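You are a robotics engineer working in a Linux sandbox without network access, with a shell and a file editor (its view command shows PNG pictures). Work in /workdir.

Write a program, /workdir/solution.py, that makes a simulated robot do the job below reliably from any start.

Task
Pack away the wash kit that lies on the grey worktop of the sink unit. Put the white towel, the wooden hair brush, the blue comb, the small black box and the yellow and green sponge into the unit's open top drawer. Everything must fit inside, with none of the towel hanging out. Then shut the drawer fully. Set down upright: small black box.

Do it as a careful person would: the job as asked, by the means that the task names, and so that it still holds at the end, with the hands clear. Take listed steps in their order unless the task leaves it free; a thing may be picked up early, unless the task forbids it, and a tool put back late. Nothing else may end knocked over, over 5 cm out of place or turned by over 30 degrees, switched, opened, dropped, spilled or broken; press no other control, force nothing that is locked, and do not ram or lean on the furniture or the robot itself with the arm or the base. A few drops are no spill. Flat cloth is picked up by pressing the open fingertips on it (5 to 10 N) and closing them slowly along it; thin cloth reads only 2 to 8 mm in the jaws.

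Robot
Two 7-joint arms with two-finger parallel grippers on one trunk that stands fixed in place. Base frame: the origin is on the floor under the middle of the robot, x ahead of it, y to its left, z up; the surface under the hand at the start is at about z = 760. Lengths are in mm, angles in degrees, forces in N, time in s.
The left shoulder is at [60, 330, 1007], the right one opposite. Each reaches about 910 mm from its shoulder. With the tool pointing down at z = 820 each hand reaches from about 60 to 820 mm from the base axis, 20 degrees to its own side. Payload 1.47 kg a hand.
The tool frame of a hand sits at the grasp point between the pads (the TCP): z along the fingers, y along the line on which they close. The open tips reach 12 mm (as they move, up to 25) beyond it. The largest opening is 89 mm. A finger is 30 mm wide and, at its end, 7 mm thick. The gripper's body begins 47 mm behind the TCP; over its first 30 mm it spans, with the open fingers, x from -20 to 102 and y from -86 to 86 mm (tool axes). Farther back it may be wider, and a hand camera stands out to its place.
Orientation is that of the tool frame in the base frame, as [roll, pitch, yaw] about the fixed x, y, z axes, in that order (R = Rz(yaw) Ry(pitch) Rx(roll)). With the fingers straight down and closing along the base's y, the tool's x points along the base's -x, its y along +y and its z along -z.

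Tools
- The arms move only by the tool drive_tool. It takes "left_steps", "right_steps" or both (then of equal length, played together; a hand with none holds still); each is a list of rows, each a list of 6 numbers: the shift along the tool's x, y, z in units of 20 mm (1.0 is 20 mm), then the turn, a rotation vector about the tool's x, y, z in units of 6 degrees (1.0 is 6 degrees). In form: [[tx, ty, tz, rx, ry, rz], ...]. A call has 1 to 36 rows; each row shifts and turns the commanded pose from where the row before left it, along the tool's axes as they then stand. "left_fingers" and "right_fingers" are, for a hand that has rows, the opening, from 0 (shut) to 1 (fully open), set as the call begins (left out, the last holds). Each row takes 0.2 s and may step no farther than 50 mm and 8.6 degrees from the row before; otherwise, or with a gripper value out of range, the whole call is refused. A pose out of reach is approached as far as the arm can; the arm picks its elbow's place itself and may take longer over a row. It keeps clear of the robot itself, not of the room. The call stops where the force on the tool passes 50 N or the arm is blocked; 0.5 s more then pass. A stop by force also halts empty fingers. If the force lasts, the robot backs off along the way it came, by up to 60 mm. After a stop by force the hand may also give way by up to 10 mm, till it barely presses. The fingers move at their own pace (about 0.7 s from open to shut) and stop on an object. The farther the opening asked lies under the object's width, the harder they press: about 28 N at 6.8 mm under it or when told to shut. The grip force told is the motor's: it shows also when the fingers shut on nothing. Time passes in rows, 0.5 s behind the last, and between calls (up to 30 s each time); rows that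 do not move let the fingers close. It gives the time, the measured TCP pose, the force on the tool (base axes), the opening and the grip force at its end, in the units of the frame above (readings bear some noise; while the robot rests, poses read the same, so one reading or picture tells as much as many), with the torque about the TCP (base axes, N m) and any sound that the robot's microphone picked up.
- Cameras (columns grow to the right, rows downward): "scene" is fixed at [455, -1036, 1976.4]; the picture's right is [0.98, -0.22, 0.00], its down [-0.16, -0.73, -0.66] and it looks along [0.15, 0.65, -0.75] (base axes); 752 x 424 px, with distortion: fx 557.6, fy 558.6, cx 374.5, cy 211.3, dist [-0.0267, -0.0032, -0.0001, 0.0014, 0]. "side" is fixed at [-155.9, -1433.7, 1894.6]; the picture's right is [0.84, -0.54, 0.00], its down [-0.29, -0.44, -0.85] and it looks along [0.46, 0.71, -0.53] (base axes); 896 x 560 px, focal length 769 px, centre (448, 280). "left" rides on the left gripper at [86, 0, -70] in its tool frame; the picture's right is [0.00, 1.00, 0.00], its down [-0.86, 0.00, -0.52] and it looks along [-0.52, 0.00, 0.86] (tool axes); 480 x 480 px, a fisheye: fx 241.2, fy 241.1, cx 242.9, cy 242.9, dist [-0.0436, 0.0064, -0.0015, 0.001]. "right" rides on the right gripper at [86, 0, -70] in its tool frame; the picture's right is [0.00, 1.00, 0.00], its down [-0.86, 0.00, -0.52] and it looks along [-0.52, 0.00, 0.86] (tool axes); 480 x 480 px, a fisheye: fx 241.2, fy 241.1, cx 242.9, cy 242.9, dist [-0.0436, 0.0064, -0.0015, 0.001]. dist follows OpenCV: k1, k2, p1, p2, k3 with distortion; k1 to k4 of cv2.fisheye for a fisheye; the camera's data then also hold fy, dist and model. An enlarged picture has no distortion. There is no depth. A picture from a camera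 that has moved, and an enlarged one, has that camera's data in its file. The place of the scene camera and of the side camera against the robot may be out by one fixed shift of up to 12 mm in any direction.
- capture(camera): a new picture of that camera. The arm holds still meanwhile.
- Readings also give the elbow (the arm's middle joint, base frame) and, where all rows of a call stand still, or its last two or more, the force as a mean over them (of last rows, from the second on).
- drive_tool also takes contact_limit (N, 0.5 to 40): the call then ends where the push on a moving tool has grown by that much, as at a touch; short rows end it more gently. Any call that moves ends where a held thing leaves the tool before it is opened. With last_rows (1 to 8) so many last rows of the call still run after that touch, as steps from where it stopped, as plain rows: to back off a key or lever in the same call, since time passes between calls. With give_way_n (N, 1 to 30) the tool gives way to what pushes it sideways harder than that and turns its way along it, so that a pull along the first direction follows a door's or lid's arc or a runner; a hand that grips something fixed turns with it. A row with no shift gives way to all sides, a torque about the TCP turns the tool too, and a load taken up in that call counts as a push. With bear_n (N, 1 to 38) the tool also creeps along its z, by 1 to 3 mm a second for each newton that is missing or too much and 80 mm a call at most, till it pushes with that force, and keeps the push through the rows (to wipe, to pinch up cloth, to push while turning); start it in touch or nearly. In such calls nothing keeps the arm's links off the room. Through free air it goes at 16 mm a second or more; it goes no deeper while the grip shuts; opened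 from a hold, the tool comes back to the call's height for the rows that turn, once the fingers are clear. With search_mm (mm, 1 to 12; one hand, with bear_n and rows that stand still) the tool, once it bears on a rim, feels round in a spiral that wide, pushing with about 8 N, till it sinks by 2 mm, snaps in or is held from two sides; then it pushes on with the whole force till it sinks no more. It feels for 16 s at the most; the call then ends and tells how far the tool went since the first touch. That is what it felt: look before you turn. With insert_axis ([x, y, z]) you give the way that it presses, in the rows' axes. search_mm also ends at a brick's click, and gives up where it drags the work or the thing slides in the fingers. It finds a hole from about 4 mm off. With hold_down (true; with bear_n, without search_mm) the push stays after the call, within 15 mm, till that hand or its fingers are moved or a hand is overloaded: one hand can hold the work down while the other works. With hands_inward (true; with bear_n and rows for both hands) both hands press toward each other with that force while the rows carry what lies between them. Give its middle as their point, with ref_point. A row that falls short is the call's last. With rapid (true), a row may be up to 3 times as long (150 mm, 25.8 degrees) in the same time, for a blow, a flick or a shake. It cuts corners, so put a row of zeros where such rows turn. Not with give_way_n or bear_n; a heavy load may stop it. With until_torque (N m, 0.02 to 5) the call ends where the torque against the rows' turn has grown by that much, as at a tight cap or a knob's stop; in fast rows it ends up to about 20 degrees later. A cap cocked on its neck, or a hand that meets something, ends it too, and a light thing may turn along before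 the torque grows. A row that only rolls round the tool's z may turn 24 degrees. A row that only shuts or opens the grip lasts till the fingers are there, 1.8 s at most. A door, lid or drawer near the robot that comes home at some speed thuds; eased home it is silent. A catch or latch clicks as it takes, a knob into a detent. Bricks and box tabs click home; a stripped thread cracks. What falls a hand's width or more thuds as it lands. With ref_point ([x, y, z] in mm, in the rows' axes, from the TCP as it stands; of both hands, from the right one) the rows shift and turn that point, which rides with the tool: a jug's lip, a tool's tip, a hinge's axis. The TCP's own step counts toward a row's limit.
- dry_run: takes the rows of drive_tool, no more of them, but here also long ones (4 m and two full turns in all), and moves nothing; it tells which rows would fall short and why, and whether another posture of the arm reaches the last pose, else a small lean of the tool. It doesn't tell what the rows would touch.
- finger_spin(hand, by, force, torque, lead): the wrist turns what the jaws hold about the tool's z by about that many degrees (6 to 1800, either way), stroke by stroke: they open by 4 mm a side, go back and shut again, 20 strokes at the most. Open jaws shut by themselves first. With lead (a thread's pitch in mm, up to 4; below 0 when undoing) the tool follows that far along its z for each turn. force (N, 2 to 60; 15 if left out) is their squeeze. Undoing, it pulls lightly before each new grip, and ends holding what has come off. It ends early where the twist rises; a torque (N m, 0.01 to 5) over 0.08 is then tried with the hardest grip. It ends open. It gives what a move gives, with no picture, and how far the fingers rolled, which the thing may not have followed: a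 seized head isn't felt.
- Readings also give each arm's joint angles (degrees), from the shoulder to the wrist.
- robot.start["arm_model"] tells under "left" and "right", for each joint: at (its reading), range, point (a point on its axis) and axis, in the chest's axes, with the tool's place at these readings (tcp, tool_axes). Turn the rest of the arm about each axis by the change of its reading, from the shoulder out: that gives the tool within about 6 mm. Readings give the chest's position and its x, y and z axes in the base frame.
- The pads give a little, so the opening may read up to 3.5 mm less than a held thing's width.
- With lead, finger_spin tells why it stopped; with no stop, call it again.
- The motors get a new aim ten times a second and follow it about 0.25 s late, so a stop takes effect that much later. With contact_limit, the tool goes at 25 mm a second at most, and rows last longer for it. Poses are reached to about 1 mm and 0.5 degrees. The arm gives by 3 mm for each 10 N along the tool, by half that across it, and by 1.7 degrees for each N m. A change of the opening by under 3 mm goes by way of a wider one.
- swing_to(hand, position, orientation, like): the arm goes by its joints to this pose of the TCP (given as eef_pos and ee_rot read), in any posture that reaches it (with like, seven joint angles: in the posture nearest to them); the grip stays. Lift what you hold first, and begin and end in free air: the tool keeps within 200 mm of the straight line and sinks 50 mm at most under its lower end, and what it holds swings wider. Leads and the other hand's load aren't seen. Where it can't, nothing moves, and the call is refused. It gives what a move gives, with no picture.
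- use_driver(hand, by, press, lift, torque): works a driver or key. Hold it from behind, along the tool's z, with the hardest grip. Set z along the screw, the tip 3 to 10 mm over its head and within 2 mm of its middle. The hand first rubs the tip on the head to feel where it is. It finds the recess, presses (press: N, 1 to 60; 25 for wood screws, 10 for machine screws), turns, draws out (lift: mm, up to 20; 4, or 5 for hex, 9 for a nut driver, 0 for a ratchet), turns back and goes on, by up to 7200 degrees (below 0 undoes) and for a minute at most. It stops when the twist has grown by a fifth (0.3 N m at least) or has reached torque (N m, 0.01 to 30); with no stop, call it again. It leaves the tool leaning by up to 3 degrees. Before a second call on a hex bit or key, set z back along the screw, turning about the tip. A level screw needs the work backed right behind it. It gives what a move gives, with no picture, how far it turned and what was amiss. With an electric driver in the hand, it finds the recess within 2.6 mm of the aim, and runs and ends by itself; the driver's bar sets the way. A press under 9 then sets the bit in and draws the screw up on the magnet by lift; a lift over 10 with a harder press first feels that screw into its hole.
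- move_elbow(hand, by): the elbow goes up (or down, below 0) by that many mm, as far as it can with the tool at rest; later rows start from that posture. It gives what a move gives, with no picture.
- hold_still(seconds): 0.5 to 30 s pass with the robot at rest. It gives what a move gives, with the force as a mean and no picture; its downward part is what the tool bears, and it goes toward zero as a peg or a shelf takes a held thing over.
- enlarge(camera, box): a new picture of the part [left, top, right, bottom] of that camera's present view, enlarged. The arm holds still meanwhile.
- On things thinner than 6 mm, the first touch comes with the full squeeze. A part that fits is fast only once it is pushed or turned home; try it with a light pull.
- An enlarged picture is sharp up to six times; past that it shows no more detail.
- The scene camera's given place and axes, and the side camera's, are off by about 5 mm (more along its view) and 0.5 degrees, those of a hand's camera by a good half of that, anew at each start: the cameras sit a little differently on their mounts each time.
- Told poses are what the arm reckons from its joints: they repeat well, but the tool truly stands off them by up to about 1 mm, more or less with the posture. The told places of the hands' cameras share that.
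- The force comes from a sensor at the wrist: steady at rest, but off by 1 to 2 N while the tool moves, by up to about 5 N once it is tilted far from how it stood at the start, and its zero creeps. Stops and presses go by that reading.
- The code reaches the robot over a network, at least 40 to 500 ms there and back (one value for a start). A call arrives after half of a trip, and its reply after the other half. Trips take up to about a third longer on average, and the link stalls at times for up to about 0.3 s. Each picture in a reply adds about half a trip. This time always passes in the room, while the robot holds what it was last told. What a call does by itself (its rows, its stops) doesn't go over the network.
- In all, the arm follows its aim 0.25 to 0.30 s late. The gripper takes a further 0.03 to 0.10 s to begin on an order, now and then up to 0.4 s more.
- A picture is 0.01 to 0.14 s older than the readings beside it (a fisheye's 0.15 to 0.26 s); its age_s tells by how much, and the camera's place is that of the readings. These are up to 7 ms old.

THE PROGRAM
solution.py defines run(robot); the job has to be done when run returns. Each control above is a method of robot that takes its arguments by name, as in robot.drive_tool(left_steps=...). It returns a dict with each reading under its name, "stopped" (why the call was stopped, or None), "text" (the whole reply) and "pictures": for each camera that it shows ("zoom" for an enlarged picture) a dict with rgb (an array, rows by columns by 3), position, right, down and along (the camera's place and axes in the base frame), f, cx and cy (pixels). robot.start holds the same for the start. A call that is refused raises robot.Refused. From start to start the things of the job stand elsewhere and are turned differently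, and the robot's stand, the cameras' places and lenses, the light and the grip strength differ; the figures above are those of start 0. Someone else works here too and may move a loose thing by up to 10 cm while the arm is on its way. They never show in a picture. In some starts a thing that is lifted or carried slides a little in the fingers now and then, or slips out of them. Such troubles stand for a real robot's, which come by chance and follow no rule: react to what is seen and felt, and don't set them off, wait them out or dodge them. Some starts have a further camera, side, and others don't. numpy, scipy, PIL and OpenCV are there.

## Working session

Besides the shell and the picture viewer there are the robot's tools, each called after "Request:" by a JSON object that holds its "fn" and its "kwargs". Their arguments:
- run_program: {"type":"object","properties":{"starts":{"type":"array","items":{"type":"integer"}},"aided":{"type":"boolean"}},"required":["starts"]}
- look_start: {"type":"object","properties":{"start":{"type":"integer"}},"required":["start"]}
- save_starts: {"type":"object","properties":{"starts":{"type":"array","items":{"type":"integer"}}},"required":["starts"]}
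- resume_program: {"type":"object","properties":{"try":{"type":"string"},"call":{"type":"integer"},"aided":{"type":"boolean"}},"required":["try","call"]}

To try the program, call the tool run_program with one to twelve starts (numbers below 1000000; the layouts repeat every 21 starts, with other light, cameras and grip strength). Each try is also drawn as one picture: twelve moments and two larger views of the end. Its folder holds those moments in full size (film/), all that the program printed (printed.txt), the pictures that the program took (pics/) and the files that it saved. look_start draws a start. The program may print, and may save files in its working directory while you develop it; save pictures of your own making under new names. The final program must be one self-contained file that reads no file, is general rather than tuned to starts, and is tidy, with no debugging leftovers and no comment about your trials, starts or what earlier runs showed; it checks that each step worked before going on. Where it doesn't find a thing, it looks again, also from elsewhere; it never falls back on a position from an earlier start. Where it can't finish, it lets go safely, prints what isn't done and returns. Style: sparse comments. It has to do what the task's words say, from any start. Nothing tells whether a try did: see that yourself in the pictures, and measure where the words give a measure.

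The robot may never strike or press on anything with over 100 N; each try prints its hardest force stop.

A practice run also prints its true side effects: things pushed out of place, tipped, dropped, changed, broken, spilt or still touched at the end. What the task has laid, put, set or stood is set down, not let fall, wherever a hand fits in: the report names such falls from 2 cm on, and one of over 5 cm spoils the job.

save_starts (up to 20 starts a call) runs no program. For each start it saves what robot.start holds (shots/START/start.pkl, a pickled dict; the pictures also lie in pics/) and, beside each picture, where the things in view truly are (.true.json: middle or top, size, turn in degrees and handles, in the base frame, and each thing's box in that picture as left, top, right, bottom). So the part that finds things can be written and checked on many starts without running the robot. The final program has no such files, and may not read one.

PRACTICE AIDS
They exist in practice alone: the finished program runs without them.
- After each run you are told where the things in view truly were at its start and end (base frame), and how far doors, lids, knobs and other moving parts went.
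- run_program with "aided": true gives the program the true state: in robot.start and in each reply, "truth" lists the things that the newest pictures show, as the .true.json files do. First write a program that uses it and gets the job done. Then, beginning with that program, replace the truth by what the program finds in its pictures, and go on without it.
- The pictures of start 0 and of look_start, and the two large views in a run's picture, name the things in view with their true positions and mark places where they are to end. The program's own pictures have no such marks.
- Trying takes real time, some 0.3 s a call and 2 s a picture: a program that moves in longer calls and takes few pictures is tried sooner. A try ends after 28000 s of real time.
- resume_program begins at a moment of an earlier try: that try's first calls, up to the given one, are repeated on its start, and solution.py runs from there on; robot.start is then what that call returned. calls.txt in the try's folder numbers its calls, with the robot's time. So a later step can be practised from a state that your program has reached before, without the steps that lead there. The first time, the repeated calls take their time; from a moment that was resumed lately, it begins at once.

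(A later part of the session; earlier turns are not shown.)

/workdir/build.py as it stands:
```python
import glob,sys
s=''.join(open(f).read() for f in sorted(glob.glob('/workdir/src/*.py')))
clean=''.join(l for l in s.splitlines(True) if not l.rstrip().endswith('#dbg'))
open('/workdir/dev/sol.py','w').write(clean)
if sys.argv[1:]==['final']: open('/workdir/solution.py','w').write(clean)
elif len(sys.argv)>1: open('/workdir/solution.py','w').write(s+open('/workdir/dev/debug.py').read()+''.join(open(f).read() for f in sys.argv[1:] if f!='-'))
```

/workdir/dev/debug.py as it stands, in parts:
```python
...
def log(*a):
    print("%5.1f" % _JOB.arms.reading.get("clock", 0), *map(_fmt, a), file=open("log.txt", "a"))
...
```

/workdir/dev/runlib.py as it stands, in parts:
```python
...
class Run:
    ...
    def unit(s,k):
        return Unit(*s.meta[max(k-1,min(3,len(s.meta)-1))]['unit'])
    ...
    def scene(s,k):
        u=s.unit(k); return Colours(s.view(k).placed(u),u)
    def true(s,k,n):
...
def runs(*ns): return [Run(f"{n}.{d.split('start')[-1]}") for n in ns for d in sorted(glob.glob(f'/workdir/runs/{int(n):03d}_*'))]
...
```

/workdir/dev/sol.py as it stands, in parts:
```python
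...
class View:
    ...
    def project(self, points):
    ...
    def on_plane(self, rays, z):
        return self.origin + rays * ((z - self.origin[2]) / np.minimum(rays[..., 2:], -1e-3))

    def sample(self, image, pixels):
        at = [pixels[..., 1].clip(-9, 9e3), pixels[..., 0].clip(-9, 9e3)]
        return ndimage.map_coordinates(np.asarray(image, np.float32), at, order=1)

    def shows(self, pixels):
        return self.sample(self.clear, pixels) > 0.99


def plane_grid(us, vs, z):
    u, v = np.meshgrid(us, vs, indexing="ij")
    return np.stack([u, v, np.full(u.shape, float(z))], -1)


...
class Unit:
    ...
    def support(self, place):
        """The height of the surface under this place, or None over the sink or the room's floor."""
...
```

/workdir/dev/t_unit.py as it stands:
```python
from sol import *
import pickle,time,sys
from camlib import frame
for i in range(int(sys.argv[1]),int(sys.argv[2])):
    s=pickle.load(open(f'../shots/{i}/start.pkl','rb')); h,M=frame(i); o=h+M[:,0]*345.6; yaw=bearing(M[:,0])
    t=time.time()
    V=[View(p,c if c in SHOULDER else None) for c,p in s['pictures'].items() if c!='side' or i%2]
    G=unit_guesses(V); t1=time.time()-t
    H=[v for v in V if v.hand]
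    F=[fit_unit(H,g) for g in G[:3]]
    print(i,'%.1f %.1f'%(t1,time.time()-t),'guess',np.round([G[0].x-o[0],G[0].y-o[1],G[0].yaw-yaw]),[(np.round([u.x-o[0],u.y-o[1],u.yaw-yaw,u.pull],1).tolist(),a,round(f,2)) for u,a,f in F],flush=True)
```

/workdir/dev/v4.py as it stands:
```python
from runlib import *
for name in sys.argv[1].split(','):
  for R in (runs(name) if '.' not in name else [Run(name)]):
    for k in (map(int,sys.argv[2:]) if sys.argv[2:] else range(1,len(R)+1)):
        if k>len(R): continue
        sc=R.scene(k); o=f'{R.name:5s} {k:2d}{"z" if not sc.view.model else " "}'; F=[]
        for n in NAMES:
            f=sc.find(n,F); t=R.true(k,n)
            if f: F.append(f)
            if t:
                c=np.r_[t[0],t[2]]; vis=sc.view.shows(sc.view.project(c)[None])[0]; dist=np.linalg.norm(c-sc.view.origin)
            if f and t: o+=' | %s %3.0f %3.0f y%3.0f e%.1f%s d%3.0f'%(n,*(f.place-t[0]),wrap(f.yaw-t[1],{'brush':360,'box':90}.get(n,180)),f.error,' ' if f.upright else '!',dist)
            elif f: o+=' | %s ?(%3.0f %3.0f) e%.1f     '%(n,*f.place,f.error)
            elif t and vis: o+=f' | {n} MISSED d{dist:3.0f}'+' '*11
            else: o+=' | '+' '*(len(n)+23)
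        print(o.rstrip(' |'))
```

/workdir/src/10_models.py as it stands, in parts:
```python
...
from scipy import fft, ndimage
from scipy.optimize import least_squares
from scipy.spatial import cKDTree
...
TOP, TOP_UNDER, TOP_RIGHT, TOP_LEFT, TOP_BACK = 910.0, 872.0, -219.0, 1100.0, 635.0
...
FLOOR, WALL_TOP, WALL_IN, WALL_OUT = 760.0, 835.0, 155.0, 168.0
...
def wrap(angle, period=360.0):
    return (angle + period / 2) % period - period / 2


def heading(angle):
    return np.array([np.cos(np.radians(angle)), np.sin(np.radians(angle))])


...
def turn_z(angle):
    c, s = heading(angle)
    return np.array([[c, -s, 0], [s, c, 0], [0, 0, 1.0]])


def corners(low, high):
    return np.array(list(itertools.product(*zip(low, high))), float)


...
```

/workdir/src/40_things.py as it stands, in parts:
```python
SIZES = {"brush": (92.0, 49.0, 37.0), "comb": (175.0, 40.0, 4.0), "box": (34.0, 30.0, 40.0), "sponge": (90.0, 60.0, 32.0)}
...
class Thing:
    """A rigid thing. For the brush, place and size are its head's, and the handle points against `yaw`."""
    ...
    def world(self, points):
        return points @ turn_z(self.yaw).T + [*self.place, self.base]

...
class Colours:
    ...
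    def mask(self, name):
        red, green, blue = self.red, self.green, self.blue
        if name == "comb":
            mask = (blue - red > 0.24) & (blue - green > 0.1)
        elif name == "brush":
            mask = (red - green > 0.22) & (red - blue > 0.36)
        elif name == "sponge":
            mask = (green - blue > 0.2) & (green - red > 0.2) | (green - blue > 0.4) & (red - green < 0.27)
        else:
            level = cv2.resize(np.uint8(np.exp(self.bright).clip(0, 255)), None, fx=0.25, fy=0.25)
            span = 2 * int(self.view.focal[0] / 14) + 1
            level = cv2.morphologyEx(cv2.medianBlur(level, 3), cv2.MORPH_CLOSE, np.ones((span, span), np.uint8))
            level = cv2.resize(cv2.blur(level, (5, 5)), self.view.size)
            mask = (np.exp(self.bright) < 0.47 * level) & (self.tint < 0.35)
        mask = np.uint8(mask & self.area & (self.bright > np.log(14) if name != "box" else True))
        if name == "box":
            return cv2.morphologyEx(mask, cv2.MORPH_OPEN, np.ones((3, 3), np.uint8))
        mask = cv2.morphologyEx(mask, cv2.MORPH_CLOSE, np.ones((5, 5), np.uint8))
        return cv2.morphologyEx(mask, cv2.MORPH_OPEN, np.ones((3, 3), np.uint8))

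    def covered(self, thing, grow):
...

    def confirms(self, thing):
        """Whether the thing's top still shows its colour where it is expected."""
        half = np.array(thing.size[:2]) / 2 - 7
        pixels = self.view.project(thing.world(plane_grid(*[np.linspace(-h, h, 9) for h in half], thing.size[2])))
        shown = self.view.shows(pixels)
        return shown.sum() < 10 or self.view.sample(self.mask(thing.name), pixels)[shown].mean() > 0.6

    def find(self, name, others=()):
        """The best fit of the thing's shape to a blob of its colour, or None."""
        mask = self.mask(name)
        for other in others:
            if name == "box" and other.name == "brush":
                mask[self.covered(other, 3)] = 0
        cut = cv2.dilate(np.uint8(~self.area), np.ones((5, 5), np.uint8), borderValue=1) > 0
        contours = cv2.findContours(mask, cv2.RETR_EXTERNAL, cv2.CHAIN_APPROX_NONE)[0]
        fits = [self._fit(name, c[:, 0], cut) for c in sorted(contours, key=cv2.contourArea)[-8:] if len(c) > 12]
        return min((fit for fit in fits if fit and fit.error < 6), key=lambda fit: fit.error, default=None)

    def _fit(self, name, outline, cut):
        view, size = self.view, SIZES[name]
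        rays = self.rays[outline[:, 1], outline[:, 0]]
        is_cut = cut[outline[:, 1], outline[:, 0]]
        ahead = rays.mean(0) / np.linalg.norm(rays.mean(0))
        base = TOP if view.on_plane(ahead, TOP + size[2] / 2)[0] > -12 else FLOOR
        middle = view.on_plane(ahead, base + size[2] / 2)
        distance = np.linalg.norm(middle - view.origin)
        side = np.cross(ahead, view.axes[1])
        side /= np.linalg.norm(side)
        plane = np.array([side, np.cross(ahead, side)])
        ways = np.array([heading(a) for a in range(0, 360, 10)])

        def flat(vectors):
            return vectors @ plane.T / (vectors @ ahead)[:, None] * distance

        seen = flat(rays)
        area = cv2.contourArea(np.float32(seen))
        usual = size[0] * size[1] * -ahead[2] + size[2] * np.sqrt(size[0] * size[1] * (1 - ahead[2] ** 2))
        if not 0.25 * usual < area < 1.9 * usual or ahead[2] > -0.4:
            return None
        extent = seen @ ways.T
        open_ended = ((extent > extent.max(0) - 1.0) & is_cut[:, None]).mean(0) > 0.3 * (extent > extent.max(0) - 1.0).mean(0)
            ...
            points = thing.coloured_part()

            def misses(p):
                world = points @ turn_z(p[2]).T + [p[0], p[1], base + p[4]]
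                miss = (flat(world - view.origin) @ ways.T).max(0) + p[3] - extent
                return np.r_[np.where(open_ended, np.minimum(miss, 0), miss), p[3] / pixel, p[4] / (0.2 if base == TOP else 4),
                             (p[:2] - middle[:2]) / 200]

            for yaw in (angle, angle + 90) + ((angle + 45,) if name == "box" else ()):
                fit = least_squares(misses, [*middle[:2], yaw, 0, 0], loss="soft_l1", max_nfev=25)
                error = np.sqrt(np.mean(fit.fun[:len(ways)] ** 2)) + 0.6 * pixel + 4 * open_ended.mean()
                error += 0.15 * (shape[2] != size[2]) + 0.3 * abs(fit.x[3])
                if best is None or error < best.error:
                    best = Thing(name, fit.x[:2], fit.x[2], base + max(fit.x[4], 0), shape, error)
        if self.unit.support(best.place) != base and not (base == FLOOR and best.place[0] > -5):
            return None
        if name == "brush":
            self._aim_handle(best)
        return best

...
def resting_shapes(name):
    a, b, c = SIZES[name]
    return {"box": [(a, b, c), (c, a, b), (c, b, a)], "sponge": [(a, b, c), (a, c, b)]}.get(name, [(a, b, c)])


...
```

View /workdir/pics/m.png

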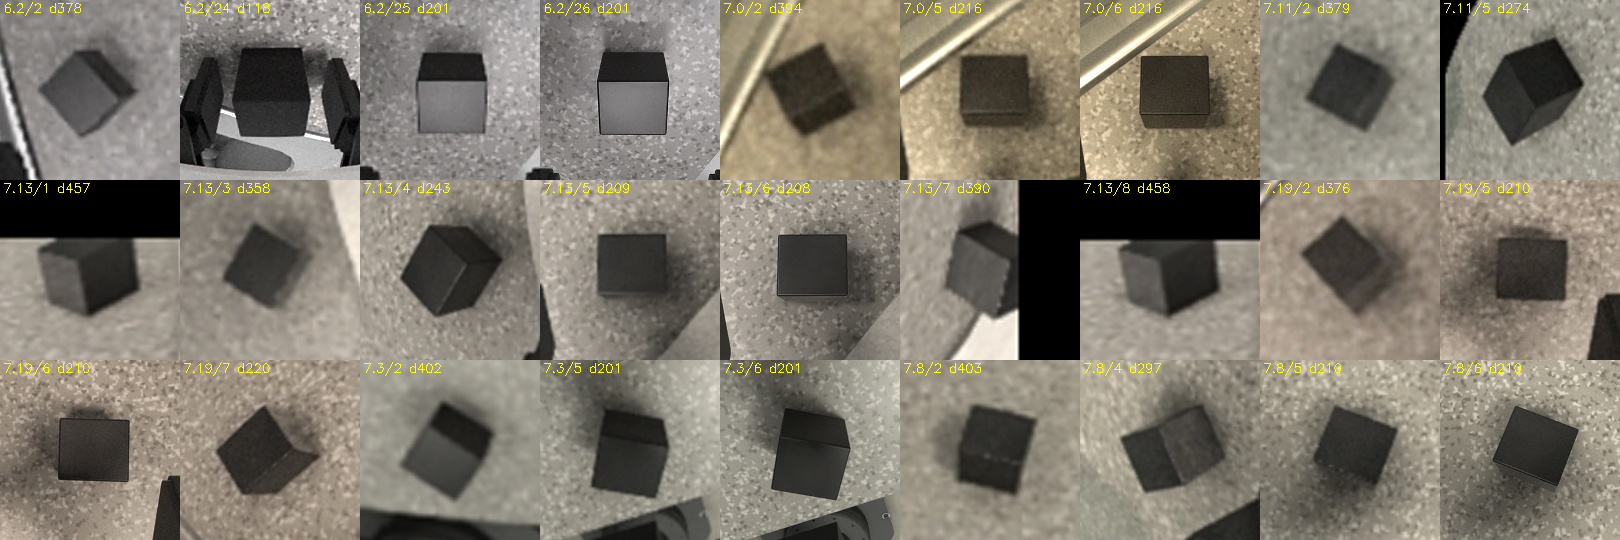

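```bash
cd /workdir/dev && python3 - <<'EOF'
p='/workdir/src/40_things.py'
s=open(p).read()
a=s.index("    def confirms(self"); b=s.index("        ways = np.array([heading(a)")
s=s[:a]+'''    def confirms(self, thing):
        """Whether the thing still shows where it is expected."""
        if thing.name == "box":
            seen = self._match_box(thing.world(np.array([0, 0, 20])) - self.view.origin, [thing.size])
            return bool(seen) and seen.error < 6 and np.linalg.norm(seen.place - thing.place) < 7
        half = np.array(thing.size[:2]) / 2 - 7
        pixels = self.view.project(thing.world(plane_grid(*[np.linspace(-h, h, 9) for h in half], thing.size[2])))
        shown = self.view.shows(pixels)
        return shown.sum() < 10 or self.view.sample(self.mask(thing.name), pixels)[shown].mean() > 0.6

    def find(self, name, known):
        """The best fit of the thing's shape to a blob of its colour, or None."""
        mask = self.mask(name)
        if name == "box":
            for other in known.keys() - {"box"}:
                mask[self.covered(known[other], 1)] = 0
        contours = cv2.findContours(mask, cv2.RETR_EXTERNAL, cv2.CHAIN_APPROX_NONE)[0]
        outlines = [c[:, 0] for c in sorted(contours, key=cv2.contourArea)[-8:] if len(c) > 12]
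        if name == "box":
            ways = [self.rays[outline[:, 1], outline[:, 0]].mean(0) for outline in outlines]
            ways += [known["box"].world(np.array([0, 0, 20])) - self.view.origin] if "box" in known else []
            fits = [self._match_box(way, resting_shapes(name)) for way in ways]
        else:
            cut = cv2.dilate(np.uint8(~self.area), np.ones((5, 5), np.uint8), borderValue=1) > 0
            fits = [self._fit(name, outline, cut) for outline in outlines]
        return min((fit for fit in fits if fit and fit.error < 6), key=lambda fit: fit.error, default=None)

    def _facing(self, way, height):
        """The surface that this line of sight meets, the point at that height over it, and two axes across the line."""
        ahead = way / np.linalg.norm(way)
        base = TOP if self.view.on_plane(ahead, TOP + height)[0] > -12 else FLOOR
        side = np.cross(ahead, self.view.axes[1])
        side /= np.linalg.norm(side)
        return ahead, base, self.view.on_plane(ahead, base + height), np.array([side, np.cross(ahead, side)])

    def _match_box(self, way, shapes, cell=0.8, half=75):
        """Lay the box's outline on the sharp steps round this line of sight."""
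        view = self.view
        ahead, base, middle, plane = self._facing(way, 20)
        distance = np.linalg.norm(middle - view.origin)
        pixel = distance / view.focal[0]
        pixels = view.project(middle + plane_grid(*[np.arange(-half, half + 1) * cell] * 2, 0)[..., :2] @ plane)
        if ahead[2] > -0.4 or not view.shows(pixels[half, half][None])[0]:
            return None
        light = view.sample(ndimage.gaussian_filter(view.log, max(0.4 * cell / pixel, 0.4)), pixels)
        slope = np.stack([ndimage.gaussian_filter(light, max(0.4 * pixel / cell, 0.7), order=k) for k in ((1, 0), (0, 1))], -1)
        slope *= view.shows(pixels)[..., None] / np.hypot(np.linalg.norm(slope, axis=-1), 0.06 * cell / max(pixel, cell))[..., None]

        def outline(shape, u, v, yaw):
            rays = corners(np.multiply(shape, (-0.5, -0.5, 0)), np.multiply(shape, (0.5, 0.5, 1))) @ turn_z(yaw).T + [u, v, base] - view.origin
            hull = cv2.convexHull(np.float32(rays @ plane.T / (rays @ ahead)[:, None] * distance / cell + half))[:, 0]
            sides = np.roll(hull, -1, 0) - hull
            points = hull + sides * np.linspace(0.04, 0.96, 24)[:, None, None]
            normals = np.broadcast_to(sides[:, ::-1] * [1, -1] / (24 * np.linalg.norm(sides, axis=1).sum()), points.shape)
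            return points.reshape(-1, 2), normals.reshape(-1, 2)

        def misfit(p, shape):
            points, normals = outline(shape, *p)
            return 1 - sum(ndimage.map_coordinates(slope[..., k], points.T, order=1) @ normals[:, k] for k in (0, 1))

        fits = []
        for shape in shapes:
            starts = []
            for yaw in range(0, 180, 6):
                points, normals = outline(shape, *middle[:2], yaw)
                stencil = np.zeros((2 * half - 59, 2 * half - 59, 2), np.float32)
                np.add.at(stencil, tuple(np.round(points - 30).astype(int).clip(0, len(stencil) - 1).T), normals)
                _, score, _, (col, row) = cv2.minMaxLoc(cv2.matchTemplate(np.float32(slope), stencil, cv2.TM_CCORR))
                place = view.on_plane(middle + (np.array([row, col]) - 30) * cell @ plane - view.origin, middle[2])
                starts.append((score, *place[:2], yaw))
            for _, *start in sorted(starts)[-3:]:
                simplex = np.vstack([start, start + np.diag([1.0, 1.0, 3.0])])
                fit = minimize(misfit, start, (shape,), "Nelder-Mead", options={"initial_simplex": simplex, "xatol": 0.1, "fatol": 1e-3})
                error = 0.6 * pixel + 8 * fit.fun + 0.5 * (shape != SIZES["box"])
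                fits.append(Thing("box", fit.x[:2], fit.x[2], base, shape, error))
        best = min(fits, key=lambda fit: fit.error)
        return best if self._rests(best, base) else None

    def _rests(self, thing, base):
        return self.unit.support(thing.place) == base or base == FLOOR and thing.place[0] > -5

    def _fit(self, name, outline, cut):
        view, size = self.view, SIZES[name]
        rays = self.rays[outline[:, 1], outline[:, 0]]
        is_cut = cut[outline[:, 1], outline[:, 0]]
        ahead, base, middle, plane = self._facing(rays.mean(0), size[2] / 2)
        distance = np.linalg.norm(middle - view.origin)
'''+s[b:]
s=s.replace('''for yaw in (angle, angle + 90) + ((angle + 45,) if name == "box" else ()):''','''for yaw in (angle, angle + 90):''')
s=s.replace('''        if self.unit.support(best.place) != base and not (base == FLOOR and best.place[0] > -5):
''','''        if not self._rests(best, base):
''')
s=s.replace("0.47 * level","0.55 * level")
open(p,'w').write(s)
p='/workdir/src/10_models.py'
s=open(p).read()
s=s.replace("import least_squares","import least_squares, minimize")
open(p,'w').write(s)
p='/workdir/dev/v4.py'
s=open(p).read()
s=s.replace("F=[]","F={}").replace("if f: F.append(f)","if f: F[n]=f")
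open(p,'w').write(s)
EOF
python3 ../build.py; cat > v6.py <<'EOF'
from runlib import *
import time
for name in sys.argv[1].split(','):
  for R in (runs(name) if '.' not in name else [Run(name)]):
    for k in (map(int,sys.argv[2:]) if sys.argv[2:] else range(1,len(R)+1)):
        if k>len(R): continue
        sc=R.scene(k); o=f'{R.name:5s} {k:2d}{"z" if not sc.view.model else " "}'; F={}
        for n in ('brush','comb','sponge'):
            f=sc.find(n,F)
            if f: F[n]=f
        n='box'; fits=[]; m=sc._match_box
        def rec(*a):
            r=m(*a); fits.append(r); return r
        sc._match_box=rec; t0=time.time()
        f=sc.find(n,F); t=R.true(k,n); dt=time.time()-t0
        if t:
            c=np.r_[t[0],t[2]]; vis=sc.view.shows(sc.view.project(c)[None])[0]; dist=np.linalg.norm(c-sc.view.origin)
        if f and t: o+=' | %s %4.1f %4.1f y%3.0f e%.1f%s d%3.0f'%(n,*(f.place-t[0]),wrap(f.yaw-t[1],180),f.error,' ' if f.upright else '!',dist)
        elif f: o+=' | %s ?(%3.0f %3.0f) e%.1f     '%(n,*f.place,f.error)
        elif t and vis: o+=f' | {n} MISSED d{dist:3.0f}'+' '*11
        print(o,'%.1fs'%dt,sorted(round(float(x.error),1) for x in fits if x))
EOF
python3 v6.py 7; python3 v6.py 6 2 3 22 23 24 25 26 27 28 29 30
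```

```text
7.0    1  | box -251.1 -619.4 y -6 e3.8  d599 1.3s [3.8, 5.6, 5.8, 6.3]
7.0    2  | box -0.2 -1.1 y  0 e1.4  d394 0.8s [1.4, 5.3]
7.0    3  | box -42.4 -259.7 y 61 e5.2! d504 1.0s [5.2, 5.2, 6.3]
7.0    4  | box -1.5 -243.7 y 26 e5.3  d490 1.0s [5.3, 5.6, 5.9, 6.0]
7.0    5  | box  0.5 -2.5 y  1 e1.3  d216 1.3s [1.3, 5.8, 6.3]
7.0    6z | box  0.4 -3.0 y -1 e0.7  d216 1.3s [0.7, 4.9, 5.6, 5.6, 5.6, 5.7, 6.2, 6.5]
7.0    7  | box  3.7 -75.8 y-77 e5.8  d219 0.5s [5.8, 6.7]
7.0    8  | box -278.0 -545.2 y 42 e3.4  d596 1.3s [3.4, 3.8, 5.1, 5.6, 7.3]
7.0    9z | box -278.1 -547.5 y 41 e3.6  d596 1.3s [3.6, 5.8, 7.1]
7.11   1  | box -276.7 -477.6 y 54 e3.5  d564 1.3s [3.5, 5.0, 5.7, 5.8, 5.9]
7.11   2  | box  0.2 -1.0 y  1 e1.3  d379 0.6s [1.3, 4.9, 5.1]
7.11   3  | box -85.6 -184.8 y 39 e5.1  d438 0.9s [5.1]
7.11   4  0.6s []
7.11   5  | box -1.8 -0.6 y -0 e1.0  d274 1.3s [1.0, 5.2]
7.11   6  | box -275.8 -476.1 y 59 e3.8  d565 1.3s [3.8, 3.9, 5.2, 5.4, 5.7]
7.11   7z | box -283.4 -474.4 y 51 e4.7  d565 1.3s [4.7, 5.1, 5.2, 5.6, 6.1]
7.13   1  | box  0.3  0.1 y  1 e3.7  d457 1.3s [3.7, 3.9, 5.1, 5.7]
7.13   2  | box -143.7 98.8 y 70 e5.9  d389 1.1s [5.9, 6.7]
7.13   3  | box  1.7  0.5 y  1 e1.5  d358 1.1s [1.5, 5.4, 5.4, 5.9]
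7.13   4  | box  0.5 -1.0 y  0 e0.9  d243 0.5s [0.9]
7.13   5  | box  1.6 -0.6 y  1 e1.6  d209 0.7s [1.6, 5.5, 5.8]
7.13   6z | box  1.0 -1.4 y -0 e1.9  d208 1.3s [1.9, 2.6, 5.1, 5.4, 5.6, 5.7, 5.7, 5.9]
7.13   7  | box  1.9 -1.0 y -3 e3.8  d390 1.1s [3.8, 5.1]
7.13   8  | box -0.2 -0.2 y -0 e3.8  d458 1.2s [3.8, 4.3, 5.1, 5.5]
7.13   9z | box -231.8 -233.9 y 52 e4.8  d458 1.3s [4.8, 5.5, 6.8]
7.19   1  | box -185.6 -506.3 y-69 e4.2! d510 1.3s [4.2, 5.6, 5.6, 6.4]
7.19   2  | box  0.8  1.8 y -0 e1.6  d376 1.3s [1.6, 5.2]
7.19   3  | box -39.7 -245.6 y 90 e4.6  d480 1.0s [4.6, 5.4, 5.4]
7.19   4  | box 18.3 -249.0 y-87 e5.6  d449 1.0s [5.6, 5.7, 5.9, 6.0]
7.19   5  | box  0.4  0.4 y -1 e1.1  d210 0.8s [1.1, 7.0]
7.19   6z | box  0.2 -0.5 y  1 e0.6  d210 1.3s [0.6, 0.6, 0.6, 0.7, 5.6, 5.7, 6.6, 6.9]
7.19   7  | box -0.6  1.0 y -1 e1.8  d220 1.1s [1.8, 5.3, 7.0, 7.3, 7.3]
7.19   8  | box -184.6 -504.6 y-65 e4.1  d510 1.3s [4.1, 5.3, 5.4, 5.7]
7.19   9z | box -191.3 -506.6 y-79 e4.3! d510 1.3s [4.3, 5.7, 5.9]
7.3    1  | box -36.7 -491.5 y-48 e3.5  d412 1.3s [3.5, 4.1, 5.7, 5.8]
7.3    2  | box  1.7  1.0 y  1 e2.9  d402 0.8s [2.9, 4.6, 5.8]
7.3    3  | box 235.7 -225.7 y 37 e4.7  d536 0.8s [4.7, 5.8]
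7.3    4  0.6s [7.1]
7.3    5  | box -0.1  0.8 y -0 e0.8  d201 1.3s [0.8, 6.0]
7.3    6z | box -0.8  0.7 y -0 e0.4  d201 1.3s [0.4, 4.8, 5.0, 5.1, 5.1, 5.1, 6.3]
7.3    7  | box 154.0 20.9 y-89 e4.1  d265 1.3s [4.1, 5.7, 5.9, 7.2, 7.3]
7.3    8  | box -37.4 -491.3 y-48 e3.2  d409 1.3s [3.2, 4.0, 5.7, 6.1]
7.3    9z | box -42.6 -489.8 y-58 e4.7  d409 1.3s [4.7, 5.8, 6.3]
7.8    1  | box -369.7 -347.5 y-48 e4.0  d595 1.1s [4.0, 4.2, 5.6, 5.7]
7.8    2  | box -0.8 -2.5 y  0 e1.3  d403 0.8s [1.3, 5.0, 5.8]
7.8    3  | box -138.7 -49.6 y 79 e5.4  d393 1.1s [5.4, 7.7]
7.8    4  | box -0.7 -2.2 y  2 e4.5  d297 0.8s [4.5]
7.8    5  | box -1.2 -2.5 y -1 e2.2  d210 1.2s [2.2]
7.8    6z | box -1.3 -2.9 y  0 e1.5  d210 1.3s [1.5, 1.5, 1.5, 5.6, 5.6, 5.7, 5.8, 6.5]
7.8    7  | box -274.9 -46.1 y 60 e5.4! d294 1.3s [5.4, 5.5, 5.5, 6.3]
7.8    8  | box -369.7 -347.7 y-52 e3.3  d591 1.3s [3.3, 4.1, 5.8, 6.0, 6.0]
7.8    9z | box -376.8 -344.1 y-55 e4.5  d591 1.3s [4.5, 5.6, 6.5]
6.2    2  | box -0.1  0.9 y  1 e1.2  d378 0.3s [1.2]
6.2    3  | box 101.9 -252.4 y-16 e5.0  d470 0.8s [5.0]
6.2   22  | box -1.2  0.9 y  0 e0.9  d211 1.1s [0.9, 5.7, 5.9]
6.2   23z | box -1.9  1.2 y  0 e0.6  d211 1.3s [0.6, 0.6, 3.6, 4.8, 5.5, 5.6, 5.7, 5.7]
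6.2   24  | box -1.5  1.0 y  1 e2.5  d118 1.0s [2.5, 5.8, 5.9, 5.9, 6.0]
6.2   25  | box -0.9 -0.2 y -0 e1.0  d201 1.0s [1.0, 5.4, 7.0]
6.2   26z | box -1.5 -0.2 y  0 e0.4  d201 1.3s [0.4, 0.5, 0.5, 0.5, 0.5, 0.5, 6.5, 6.6]
6.2   27  | box -1.1  0.4 y -0 e1.3  d372 1.0s [1.3, 5.5, 6.5]
6.2   28  | box -0.7  0.5 y -1 e0.9  d284 1.3s [0.9, 4.2, 5.2, 5.2, 6.0]
6.2   29  | box -0.9 -0.5 y -0 e1.0  d203 1.0s [1.0, 5.3, 7.0]
6.2   30z | box -1.5 -0.1 y  0 e0.4  d203 1.4s [0.4, 0.4, 0.5, 0.5, 0.5, 6.4, 6.4, 6.5]
```

```bash
cd /workdir/dev && python3 - <<'EOF'
p='/workdir/src/40_things.py'
s=open(p).read()
s=s.replace('''            ways = [self.rays[outline[:, 1], outline[:, 0]].mean(0) for outline in outlines]
''','''            blobs = [self.rays[outline[:, 1], outline[:, 0]] for outline in outlines]
            ways = [rays.mean(0) for rays in blobs if 12 < self._spread(rays) < 55]
''')
s=s.replace('''    def _facing(self''','''    def _spread(self, rays):
        return np.linalg.norm(rays - rays.mean(0), axis=1).max() * np.linalg.norm(self._facing(rays.mean(0), 20)[2] - self.view.origin)

    def _facing(self''')
s=s.replace('''        best = min(fits, key=lambda fit: fit.error)
        return best if self._rests(best, base) else None
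''','''        best = min(fits, key=lambda fit: fit.error)
        self.dbg = [round(float(min(f.error for f in fits if f.size == sh)), 1) for sh in shapes]  #dbg
        points = outline(best.size, *best.place, best.yaw)[0]
        inner, outer = (ndimage.map_coordinates(light, (points.mean(0) + (points - points.mean(0)) * k).T, order=1) for k in (0.75, 1.4))
        self.dbg += [round(float(np.percentile(outer, 30) - np.percentile(inner, 15)), 2)]  #dbg
        return best if self._rests(best, base) and np.percentile(outer, 30) - np.percentile(inner, 15) > 0.3 else None
''')
open(p,'w').write(s)
p='/workdir/build.py'
s=open(p).read()
s=s.replace("open('/workdir/dev/sol.py','w').write(clean)","open('/workdir/dev/sol.py','w').write(s+'\\ndef log(*a): pass\\n')")
open(p,'w').write(s)
p='/workdir/dev/v6.py'
s=open(p).read()
s=s.replace("r=m(*a); fits.append(r); return r","r=m(*a); fits.append(r and sc.dbg); return r").replace("sorted(round(float(x.error),1) for x in fits if x)","sorted(x for x in fits if x)[:3]")
open(p,'w').write(s)
EOF
python3 ../build.py; python3 v6.py 7; python3 v6.py 6 2 3 22 23 24 25 26 27
```

```text
7.0    1  | box -251.1 -619.4 y -6 e3.8  d599 1.0s [[3.8, 5.0, 4.5, 1.04]]
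7.0    2  | box -0.2 -1.1 y  0 e1.4  d394 0.5s [[1.4, 3.3, 3.3, 0.95]]
7.0    3  | box -42.4 -259.7 y 61 e5.2! d504 0.8s [[5.2, 5.7, 5.2, 0.76], [6.3, 6.8, 6.8, 1.07]]
7.0    4  | box -1.5 -243.7 y 26 e5.3  d490 0.7s [[5.3, 5.5, 5.7, 0.78]]
7.0    5  | box  0.5 -2.5 y  1 e1.3  d216 0.8s [[1.3, 3.0, 2.9, 0.69]]
7.0    6z | box  0.4 -3.0 y -1 e0.7  d216 0.3s [[0.7, 2.8, 2.7, 0.76], [4.9, 5.3, 5.3, 0.68]]
7.0    7  0.2s []
7.0    8  | box -278.0 -545.2 y 42 e3.4  d596 0.7s [[3.4, 4.1, 4.0, 1.05], [3.8, 5.1, 4.3, 1.0]]
7.0    9z 0.2s []
7.11   1  | box -276.7 -477.6 y 54 e3.5  d564 0.8s [[3.5, 4.4, 4.4, 0.86]]
7.11   2  | box  0.2 -1.0 y  1 e1.3  d379 0.3s [[1.3, 3.2, 3.1, 0.93], [4.9, 5.6, 5.5, 0.71]]
7.11   3  0.7s []
7.11   4  0.5s []
7.11   5  | box -1.8 -0.6 y -0 e1.0  d274 1.3s [[1.0, 2.5, 3.5, 1.43]]
7.11   6  | box -275.8 -476.1 y 59 e3.8  d565 0.7s [[3.8, 4.5, 4.5, 0.53], [3.9, 5.4, 4.7, 0.95]]
7.11   7z | box -283.4 -474.4 y 51 e4.7  d565 0.5s [[4.7, 4.9, 4.8, 0.83], [5.4, 5.2, 5.5, 0.56]]
7.13   1  | box -227.0 -234.2 y 60 e3.9  d457 0.8s [[3.9, 4.8, 4.7, 0.53], [5.4, 5.4, 5.1, 0.32]]
7.13   2  | box -143.7 98.8 y 70 e5.9  d389 1.1s [[5.9, 6.6, 6.6, 0.59]]
7.13   3  | box  1.7  0.5 y  1 e1.5  d358 0.8s [[1.5, 3.6, 3.2, 0.82], [5.4, 5.8, 6.1, 0.4]]
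7.13   4  | box  0.5 -1.0 y  0 e0.9  d243 0.5s [[0.9, 3.0, 2.9, 1.05]]
7.13   5  | box  1.6 -0.6 y  1 e1.6  d209 0.5s [[1.6, 3.9, 3.2, 0.48], [5.5, 6.1, 5.9, 0.86]]
7.13   6z | box  1.0 -1.4 y -0 e1.9  d208 0.2s [[1.9, 3.2, 3.0, 0.62]]
7.13   7  | box MISSED d390            0.5s []
7.13   8  | box -230.5 -234.8 y 62 e4.3  d458 0.8s [[4.3, 4.7, 4.5, 0.76], [5.4, 5.2, 5.1, 0.4]]
7.13   9z 0.5s []
7.19   1  | box -185.6 -506.3 y-69 e4.2! d510 1.0s [[4.2, 4.5, 4.2, 0.93]]
7.19   2  | box  0.8  1.8 y -0 e1.6  d376 1.1s [[1.6, 3.0, 2.5, 0.69], [5.2, 5.8, 5.4, 0.46]]
7.19   3  | box 92.3 85.1 y 33 e5.4  d480 0.5s [[5.4, 5.8, 6.3, 0.36]]
7.19   4  | box 18.3 -249.0 y-87 e5.6  d449 0.8s [[5.6, 5.7, 5.6, 0.77], [5.9, 5.8, 5.7, 0.77]]
7.19   5  | box  0.4  0.4 y -1 e1.1  d210 0.5s [[1.1, 3.7, 3.0, 0.82]]
7.19   6z | box  0.3 -0.4 y  1 e0.6  d210 0.3s [[0.6, 4.2, 3.3, 0.88]]
7.19   7  | box -0.6  1.0 y -1 e1.8  d220 1.0s [[1.8, 3.3, 3.0, 1.0]]
7.19   8  | box -184.6 -504.6 y-65 e4.1  d510 0.8s [[4.1, 4.6, 4.4, 0.53], [5.4, 5.4, 5.3, 0.36]]
7.19   9z 0.3s []
7.3    1  | box -36.7 -491.5 y-48 e3.5  d412 0.8s [[3.5, 4.3, 3.9, 0.91], [4.1, 5.1, 4.6, 1.01]]
7.3    2  | box  1.7  1.0 y  1 e2.9  d402 0.7s [[2.9, 3.8, 3.9, 1.35], [5.8, 5.8, 5.8, 0.41]]
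7.3    3  | box 138.5 -214.7 y-70 e5.8  d536 0.3s [[5.8, 6.0, 6.1, 0.55]]
7.3    4  0.2s []
7.3    5  | box -0.1  0.8 y -0 e0.8  d201 1.2s [[0.8, 2.6, 3.6, 0.99]]
7.3    6z | box -0.8  0.7 y -0 e0.4  d201 0.3s [[0.4, 2.9, 3.5, 0.96]]
7.3    7  | box 154.0 20.9 y-89 e4.1  d265 0.8s [[4.1, 4.6, 4.7, 0.33], [5.9, 6.1, 6.6, 1.23]]
7.3    8  | box -37.4 -491.3 y-48 e3.2  d409 0.8s [[3.2, 4.1, 3.8, 1.0], [4.0, 5.3, 4.5, 1.01], [5.7, 6.0, 5.9, 0.33]]
7.3    9z 0.3s []
7.8    1  | box -369.7 -347.5 y-48 e4.0  d595 0.7s [[4.0, 4.7, 4.3, 0.88], [4.2, 5.5, 4.8, 0.96], [5.7, 6.0, 5.7, 0.35]]
7.8    2  | box -0.8 -2.5 y  0 e1.3  d403 0.5s [[1.3, 2.8, 3.3, 1.12], [5.0, 5.7, 5.4, 0.48], [5.8, 6.2, 6.2, 0.31]]
7.8    3  | box -138.7 -49.6 y 79 e5.4  d393 0.8s [[5.4, 5.8, 5.6, 0.57]]
7.8    4  | box -0.7 -2.2 y  2 e4.5  d297 0.5s [[4.5, 5.3, 4.9, 0.7]]
7.8    5  | box -1.2 -2.5 y -1 e2.2  d210 0.7s [[2.2, 2.9, 4.2, 0.83]]
7.8    6z | box -1.3 -2.9 y  0 e1.5  d210 0.2s [[1.5, 3.1, 3.6, 0.93]]
7.8    7  | box -274.9 -46.1 y 60 e5.4! d294 0.5s [[5.7, 5.5, 5.4, 0.37]]
7.8    8  | box -369.7 -347.7 y-52 e3.3  d591 0.8s [[3.3, 4.8, 4.5, 0.94], [4.1, 5.2, 4.7, 1.0]]
7.8    9z | box -376.8 -344.1 y-55 e4.5  d591 0.5s [[4.5, 5.0, 4.9, 0.96]]
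6.2    2  | box -0.1  0.9 y  1 e1.2  d378 0.2s [[1.2, 2.8, 3.7, 0.96]]
6.2    3  | box 101.9 -252.4 y-16 e5.0  d470 0.7s [[5.0, 5.0, 5.0, 0.87]]
6.2   22  | box -1.2  0.9 y  0 e0.9  d211 1.0s [[0.9, 3.0, 3.1, 0.95]]
6.2   23z | box -1.9  1.2 y  0 e0.6  d211 0.5s [[0.6, 2.4, 3.2, 1.03], [5.7, 6.1, 5.8, 0.41], [5.7, 6.3, 6.2, 0.34]]
6.2   24  | box -1.5  1.0 y  1 e2.5  d118 0.7s [[2.5, 3.9, 5.0, 0.8]]
6.2   25  | box -0.9 -0.2 y -0 e1.0  d201 0.7s [[1.0, 3.9, 5.0, 1.26]]
6.2   26z | box -1.5 -0.2 y -0 e0.5  d201 0.2s [[0.5, 4.3, 4.7, 1.24]]
6.2   27  | box -1.1  0.4 y -0 e1.3  d372 0.9s [[1.3, 2.8, 2.9, 0.76], [5.5, 6.0, 6.1, 0.64], [6.5, 6.7, 6.6, 0.73]]
```

```bash
cd /workdir/dev && python3 - <<'EOF'
p='/workdir/src/40_things.py'
s=open(p).read()
s=s.replace("return self.unit.support(thing.place) == base or base == FLOOR and thing.place[0] > -5","return self.unit.support((min(thing.place[0], -1) if base == FLOOR else thing.place[0], thing.place[1])) == base")
s=s.replace("error = 0.6 * pixel + 8 * fit.fun + 0.5 * (shape != SIZES[\"box\"])","error = 0.6 * pixel + 10 * fit.fun + 0.6 * (shape != SIZES[\"box\"])")
open(p,'w').write(s)
EOF
python3 ../build.py; python3 v6.py 7 | grep -v '\[\]' | awk '$0 ~ /e[3-5]\.|MISS/'; cat t_things.py
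```

```text
7.13   1  | box MISSED d457            0.8s [[6.5, 6.4, 6.1, 0.32]]
7.13   8  | box MISSED d458            0.8s [[6.4, 6.2, 6.1, 0.4]]
7.3    2  | box  1.7  1.0 y  1 e3.3  d402 0.7s [[3.3, 4.5, 4.6, 1.35], [7.0, 7.0, 7.0, 0.41]]
7.3    7  | box 154.0 20.9 y-89 e5.1  d265 0.9s [[5.1, 5.6, 5.7, 0.33], [7.2, 7.4, 8.1, 1.23]]
7.8    4  | box -0.7 -2.2 y  2 e5.4  d297 0.5s [[5.4, 6.5, 5.9, 0.7]]
from sol import *
import pickle,time,sys
from camlib import frame,truth,load
sys.path.append('..'); from mont import mont
NAMES={'brush':'wooden hair brush','comb':'comb','box':'small black box','sponge':'sponge'}
def true_thing(T,n,unit):
    t=T[NAMES[n]]; c=unit.point(t['centre'])
    if n=='sponge':
        k=np.array(t['corners'])[:,:2]; e=max((k[1]-k[0],k[2]-k[1]),key=np.linalg.norm); y=bearing(e)
    else: y=t['yaw']+(90 if n=='box' else 0)
    y-=unit.yaw
    return c[:2]+(45.5*heading(y) if n=='brush' else 0),y
def true_unit(i):
    h,M=frame(i); o=h+M[:,0]*345.6; return Unit(o[0],o[1],bearing(M[:,0]),350)
if __name__=='__main__':
  ims=[]
  for i in range(int(sys.argv[1]),int(sys.argv[2])):
    s=pickle.load(open(f'../shots/{i}/start.pkl','rb')); U=true_unit(i); T=truth(i); S=[]
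    for c,p in s['pictures'].items():
        t=time.time(); sc=Colours(View(p,c if c in SHOULDER else None).placed(U),U); S.append(sc); F=[]; o=f'{i} {c:5s}'
        for n in NAMES:
            f=sc.find(n,F); P,y=true_thing(T,n,U)
            if f: F.append(f); o+=' | %s %3.0f %3.0f y%4.0f e%.1f%s'%(n,*(f.place-P),wrap(f.yaw-y,360 if n=='brush' else 180),f.error,' ' if f.upright else '!')
            else: o+=f' | {n} '+'-'*19
        w=towel_on_worktop(sc); print(o,'| towel',len(w)*9//1000,np.round(w.mean(0)) if len(w) else '')
    print('   jug',find_jug(S),find_jug(S[:1]))
```

```bash
cd /workdir/dev && (python3 t_unit.py 0 20 > /tmp/u1.txt & python3 t_unit.py 20 40 > /tmp/u2.txt; wait); cat /tmp/u1.txt /tmp/u2.txt | sed 's/[][(),]//g'
```

```text
0 3.6 3.9 guess -12.  -4.   0. -0.5 -0.8 0.0 349.1 344 0.76 -2.9 -41.9 0.1 347.3 192 0.42 -2.6 20.9 -0.0 347.3 215 0.48
1 4.5 4.8 guess -5. -8. -1. -3.0 -3.1 -0.3 349.1 393 0.85 26.3 -32.3 -0.3 349.3 249 0.54 21.3 20.0 -0.2 357.7 218 0.47
2 4.3 4.7 guess -5.  4. -1. 0.2 0.0 -0.0 349.5 382 0.89 24.6 -26.8 -0.2 347.6 228 0.56 -23.7 -24.7 -0.1 351.1 223 0.5
3 4.9 5.3 guess -6. -8.  0. -0.1 -1.6 -0.2 350.6 319 0.84 -0.0 18.6 -0.2 348.9 216 0.59 28.3 -4.9 -0.4 348.9 165 0.44
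4 4.0 4.4 guess -5. -8. -1. 0.5 -2.2 -0.0 349.3 413 0.9 -33.1 31.9 -0.1 349.2 274 0.6 28.1 -30.7 -0.1 348.3 271 0.61
5 5.1 5.5 guess -11.  -8.  -1. -3.6 -2.9 0.0 350.2 391 0.83 -27.7 23.1 -0.0 350.8 243 0.51 19.2 19.5 0.1 355.0 227 0.49
6 4.0 4.3 guess -5. -2.  1. -0.7 -1.1 -0.0 349.1 364 0.85 25.6 27.0 0.3 359.5 205 0.48 19.8 -20.8 0.0 349.7 220 0.52
7 5.1 5.4 guess -5. -8. -1. -1.7 -2.2 -0.4 349.5 428 0.92 19.5 18.6 -0.4 343.3 242 0.52 -21.3 17.6 -0.4 349.4 276 0.6
8 3.7 4.1 guess -5.  4. -1. -2.8 -1.2 -0.1 350.4 374 0.86 -37.9 36.4 -0.1 352.1 245 0.57 30.6 -15.6 -0.3 360.6 235 0.51
9 4.9 5.2 guess -5. -2. -1. 0.0 1.5 0.2 350.2 382 0.85 26.3 -23.6 0.0 350.7 246 0.55 -38.0 39.6 0.1 350.2 254 0.59
10 3.6 4.0 guess -5. -2. -1. 0.9 -0.2 -0.1 350.2 418 0.88 -22.7 24.4 -0.6 349.8 238 0.5 25.6 24.3 -0.1 357.1 248 0.53
11 4.6 4.9 guess -5. -2. -1. -1.6 -3.9 -0.1 349.2 399 0.85 28.2 -12.2 -0.1 359.0 245 0.51 22.0 20.3 -0.1 358.5 239 0.51
12 3.3 3.6 guess -12.   2.   0. -3.3 -1.1 -0.0 348.9 384 0.79 -4.6 -39.5 0.1 347.4 231 0.48 -3.7 43.2 0.0 347.9 215 0.45
13 4.5 4.8 guess -8.  2.  0. -2.1 -3.9 -0.0 348.8 323 0.78 -5.0 -26.4 0.1 343.8 155 0.37 -3.0 19.5 -0.1 348.2 208 0.5
14 3.3 3.7 guess -5. -8. -1. 1.9 -3.9 -0.2 349.8 411 0.89 -17.6 17.1 -0.2 350.0 256 0.55 26.4 -27.4 -0.2 349.7 264 0.59
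15 4.4 4.8 guess -5. -8. -1. 1.0 0.1 -0.1 350.4 399 0.86 -23.7 28.0 -0.2 351.4 244 0.52 28.3 -25.7 -0.2 350.6 265 0.57
16 3.2 3.5 guess -5. -8. -1. -0.9 -2.0 -0.1 350.2 370 0.86 26.3 -28.0 -0.2 351.1 258 0.58 -36.0 34.1 -0.1 350.8 247 0.58
17 4.2 4.5 guess -5. -2. -1. -1.4 -0.0 -0.2 349.6 302 0.7 29.0 -20.2 -0.3 354.5 175 0.41 26.8 27.7 -0.1 360.7 212 0.5
18 3.3 3.6 guess -5. -8. -1. -1.9 -2.4 -0.1 349.5 377 0.85 -23.3 20.5 -0.2 350.2 237 0.53 25.7 -30.7 -0.2 349.3 257 0.59
19 4.5 4.9 guess -8.  2.  0. -2.4 -1.7 0.1 349.2 274 0.66 30.5 -1.1 0.1 357.3 179 0.44 -2.5 -24.4 0.1 349.1 170 0.4
20 3.6 3.9 guess -5. -2.  1. -1.0 0.2 0.0 349.4 395 0.87 -20.8 20.4 -0.0 350.1 256 0.58 18.3 -17.7 -0.0 350.5 260 0.6
21 4.6 4.9 guess -6.  2.  0. 1.6 -1.8 -0.1 350.4 383 0.83 1.5 -37.1 -0.1 350.0 247 0.56 36.0 -0.6 0.1 357.3 275 0.61
22 4.4 4.8 guess -5. -8. -1. -0.3 -0.2 -0.1 349.8 385 0.91 -34.5 35.0 -0.1 350.5 265 0.63 22.6 -21.1 -0.1 351.0 265 0.62
23 5.7 6.0 guess  1. -8. -1. -0.8 0.2 -0.1 350.4 397 0.93 -20.5 18.4 -0.3 349.0 252 0.59 -25.0 -25.1 0.2 348.9 177 0.41
24 3.5 3.9 guess -6. -2.  0. -1.5 4.0 -0.1 352.9 298 0.82 -1.5 22.4 -0.1 346.1 210 0.59 -35.2 3.6 -0.2 352.5 153 0.42
25 4.8 5.2 guess -11.   4.   1. -2.1 0.5 0.1 350.7 392 0.87 18.2 -28.8 0.1 346.1 207 0.46 -24.5 -21.4 0.2 345.2 217 0.47
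26 4.0 4.4 guess -5. -2.  1. 0.1 0.8 -0.0 349.4 356 0.84 19.7 -18.5 0.0 349.5 235 0.54 -36.3 37.4 -0.0 349.4 232 0.54
27 4.8 5.2 guess -5. -8. -1. -2.1 1.5 -0.0 350.7 371 0.8 -15.5 17.3 -0.2 351.3 251 0.54 23.0 -21.2 -0.2 351.3 257 0.55
28 3.6 3.9 guess -5. -2.  1. -0.8 -0.2 0.0 349.0 363 0.76 -26.0 24.4 -0.0 349.1 221 0.46 27.5 -28.7 -0.0 349.1 216 0.47
29 4.7 5.1 guess -5. -2.  1. -0.4 2.1 0.0 350.6 412 0.89 -21.5 25.8 0.0 351.8 254 0.55 23.5 -20.7 -0.1 351.1 238 0.53
30 3.4 3.8 guess -5. -2. -1. 0.2 1.5 -0.1 349.9 344 0.76 -24.1 24.4 -0.2 348.7 214 0.48 24.5 -24.7 -0.3 348.9 234 0.5
31 4.6 4.9 guess  1. -2.  1. -0.8 -3.4 -0.1 349.1 374 0.84 26.5 -30.4 -0.0 349.0 238 0.56 -22.4 20.7 0.1 350.2 221 0.52
32 3.3 3.6 guess -5. -2. -1. -1.3 0.3 -0.0 349.8 416 0.88 -37.2 36.2 -0.2 349.4 280 0.6 28.2 -31.7 -0.2 348.3 261 0.58
33 4.3 4.7 guess -6.  8.  0. 0.4 0.2 0.2 349.3 383 0.84 -2.8 -31.8 0.1 345.6 213 0.47 -4.1 31.8 0.1 345.3 220 0.48
34 3.3 3.6 guess -8. -4.  0. 0.3 -1.8 -0.0 350.7 320 0.71 1.2 28.0 -0.1 351.4 215 0.47 27.7 -0.3 0.3 347.0 209 0.47
35 4.4 4.7 guess -5. -2. -1. 2.3 -1.7 -0.0 350.1 393 0.84 -18.2 18.2 -0.1 349.4 231 0.49 16.8 11.4 0.6 339.1 229 0.5
36 3.3 3.6 guess  -5. -14.  -1. 0.5 -3.0 -0.0 349.7 369 0.88 -20.2 18.9 -0.1 350.2 245 0.56 28.0 -30.6 -0.1 349.5 233 0.58
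37 4.5 4.8 guess  1. -2. -1. 0.9 -2.9 0.0 349.9 374 0.79 27.2 -28.7 -0.1 350.3 254 0.54 28.6 24.7 0.0 356.1 242 0.53
38 3.3 3.6 guess -5.  4.  1. -1.9 1.0 0.4 351.1 385 0.84 24.6 -22.9 0.2 352.1 261 0.59 -37.4 38.2 0.2 351.9 269 0.62
39 4.6 5.0 guess  1. -8.  1. 1.2 -1.5 -0.0 349.4 394 0.88 28.5 -12.9 0.2 356.7 205 0.47 -15.0 15.3 -0.0 349.6 265 0.61
```

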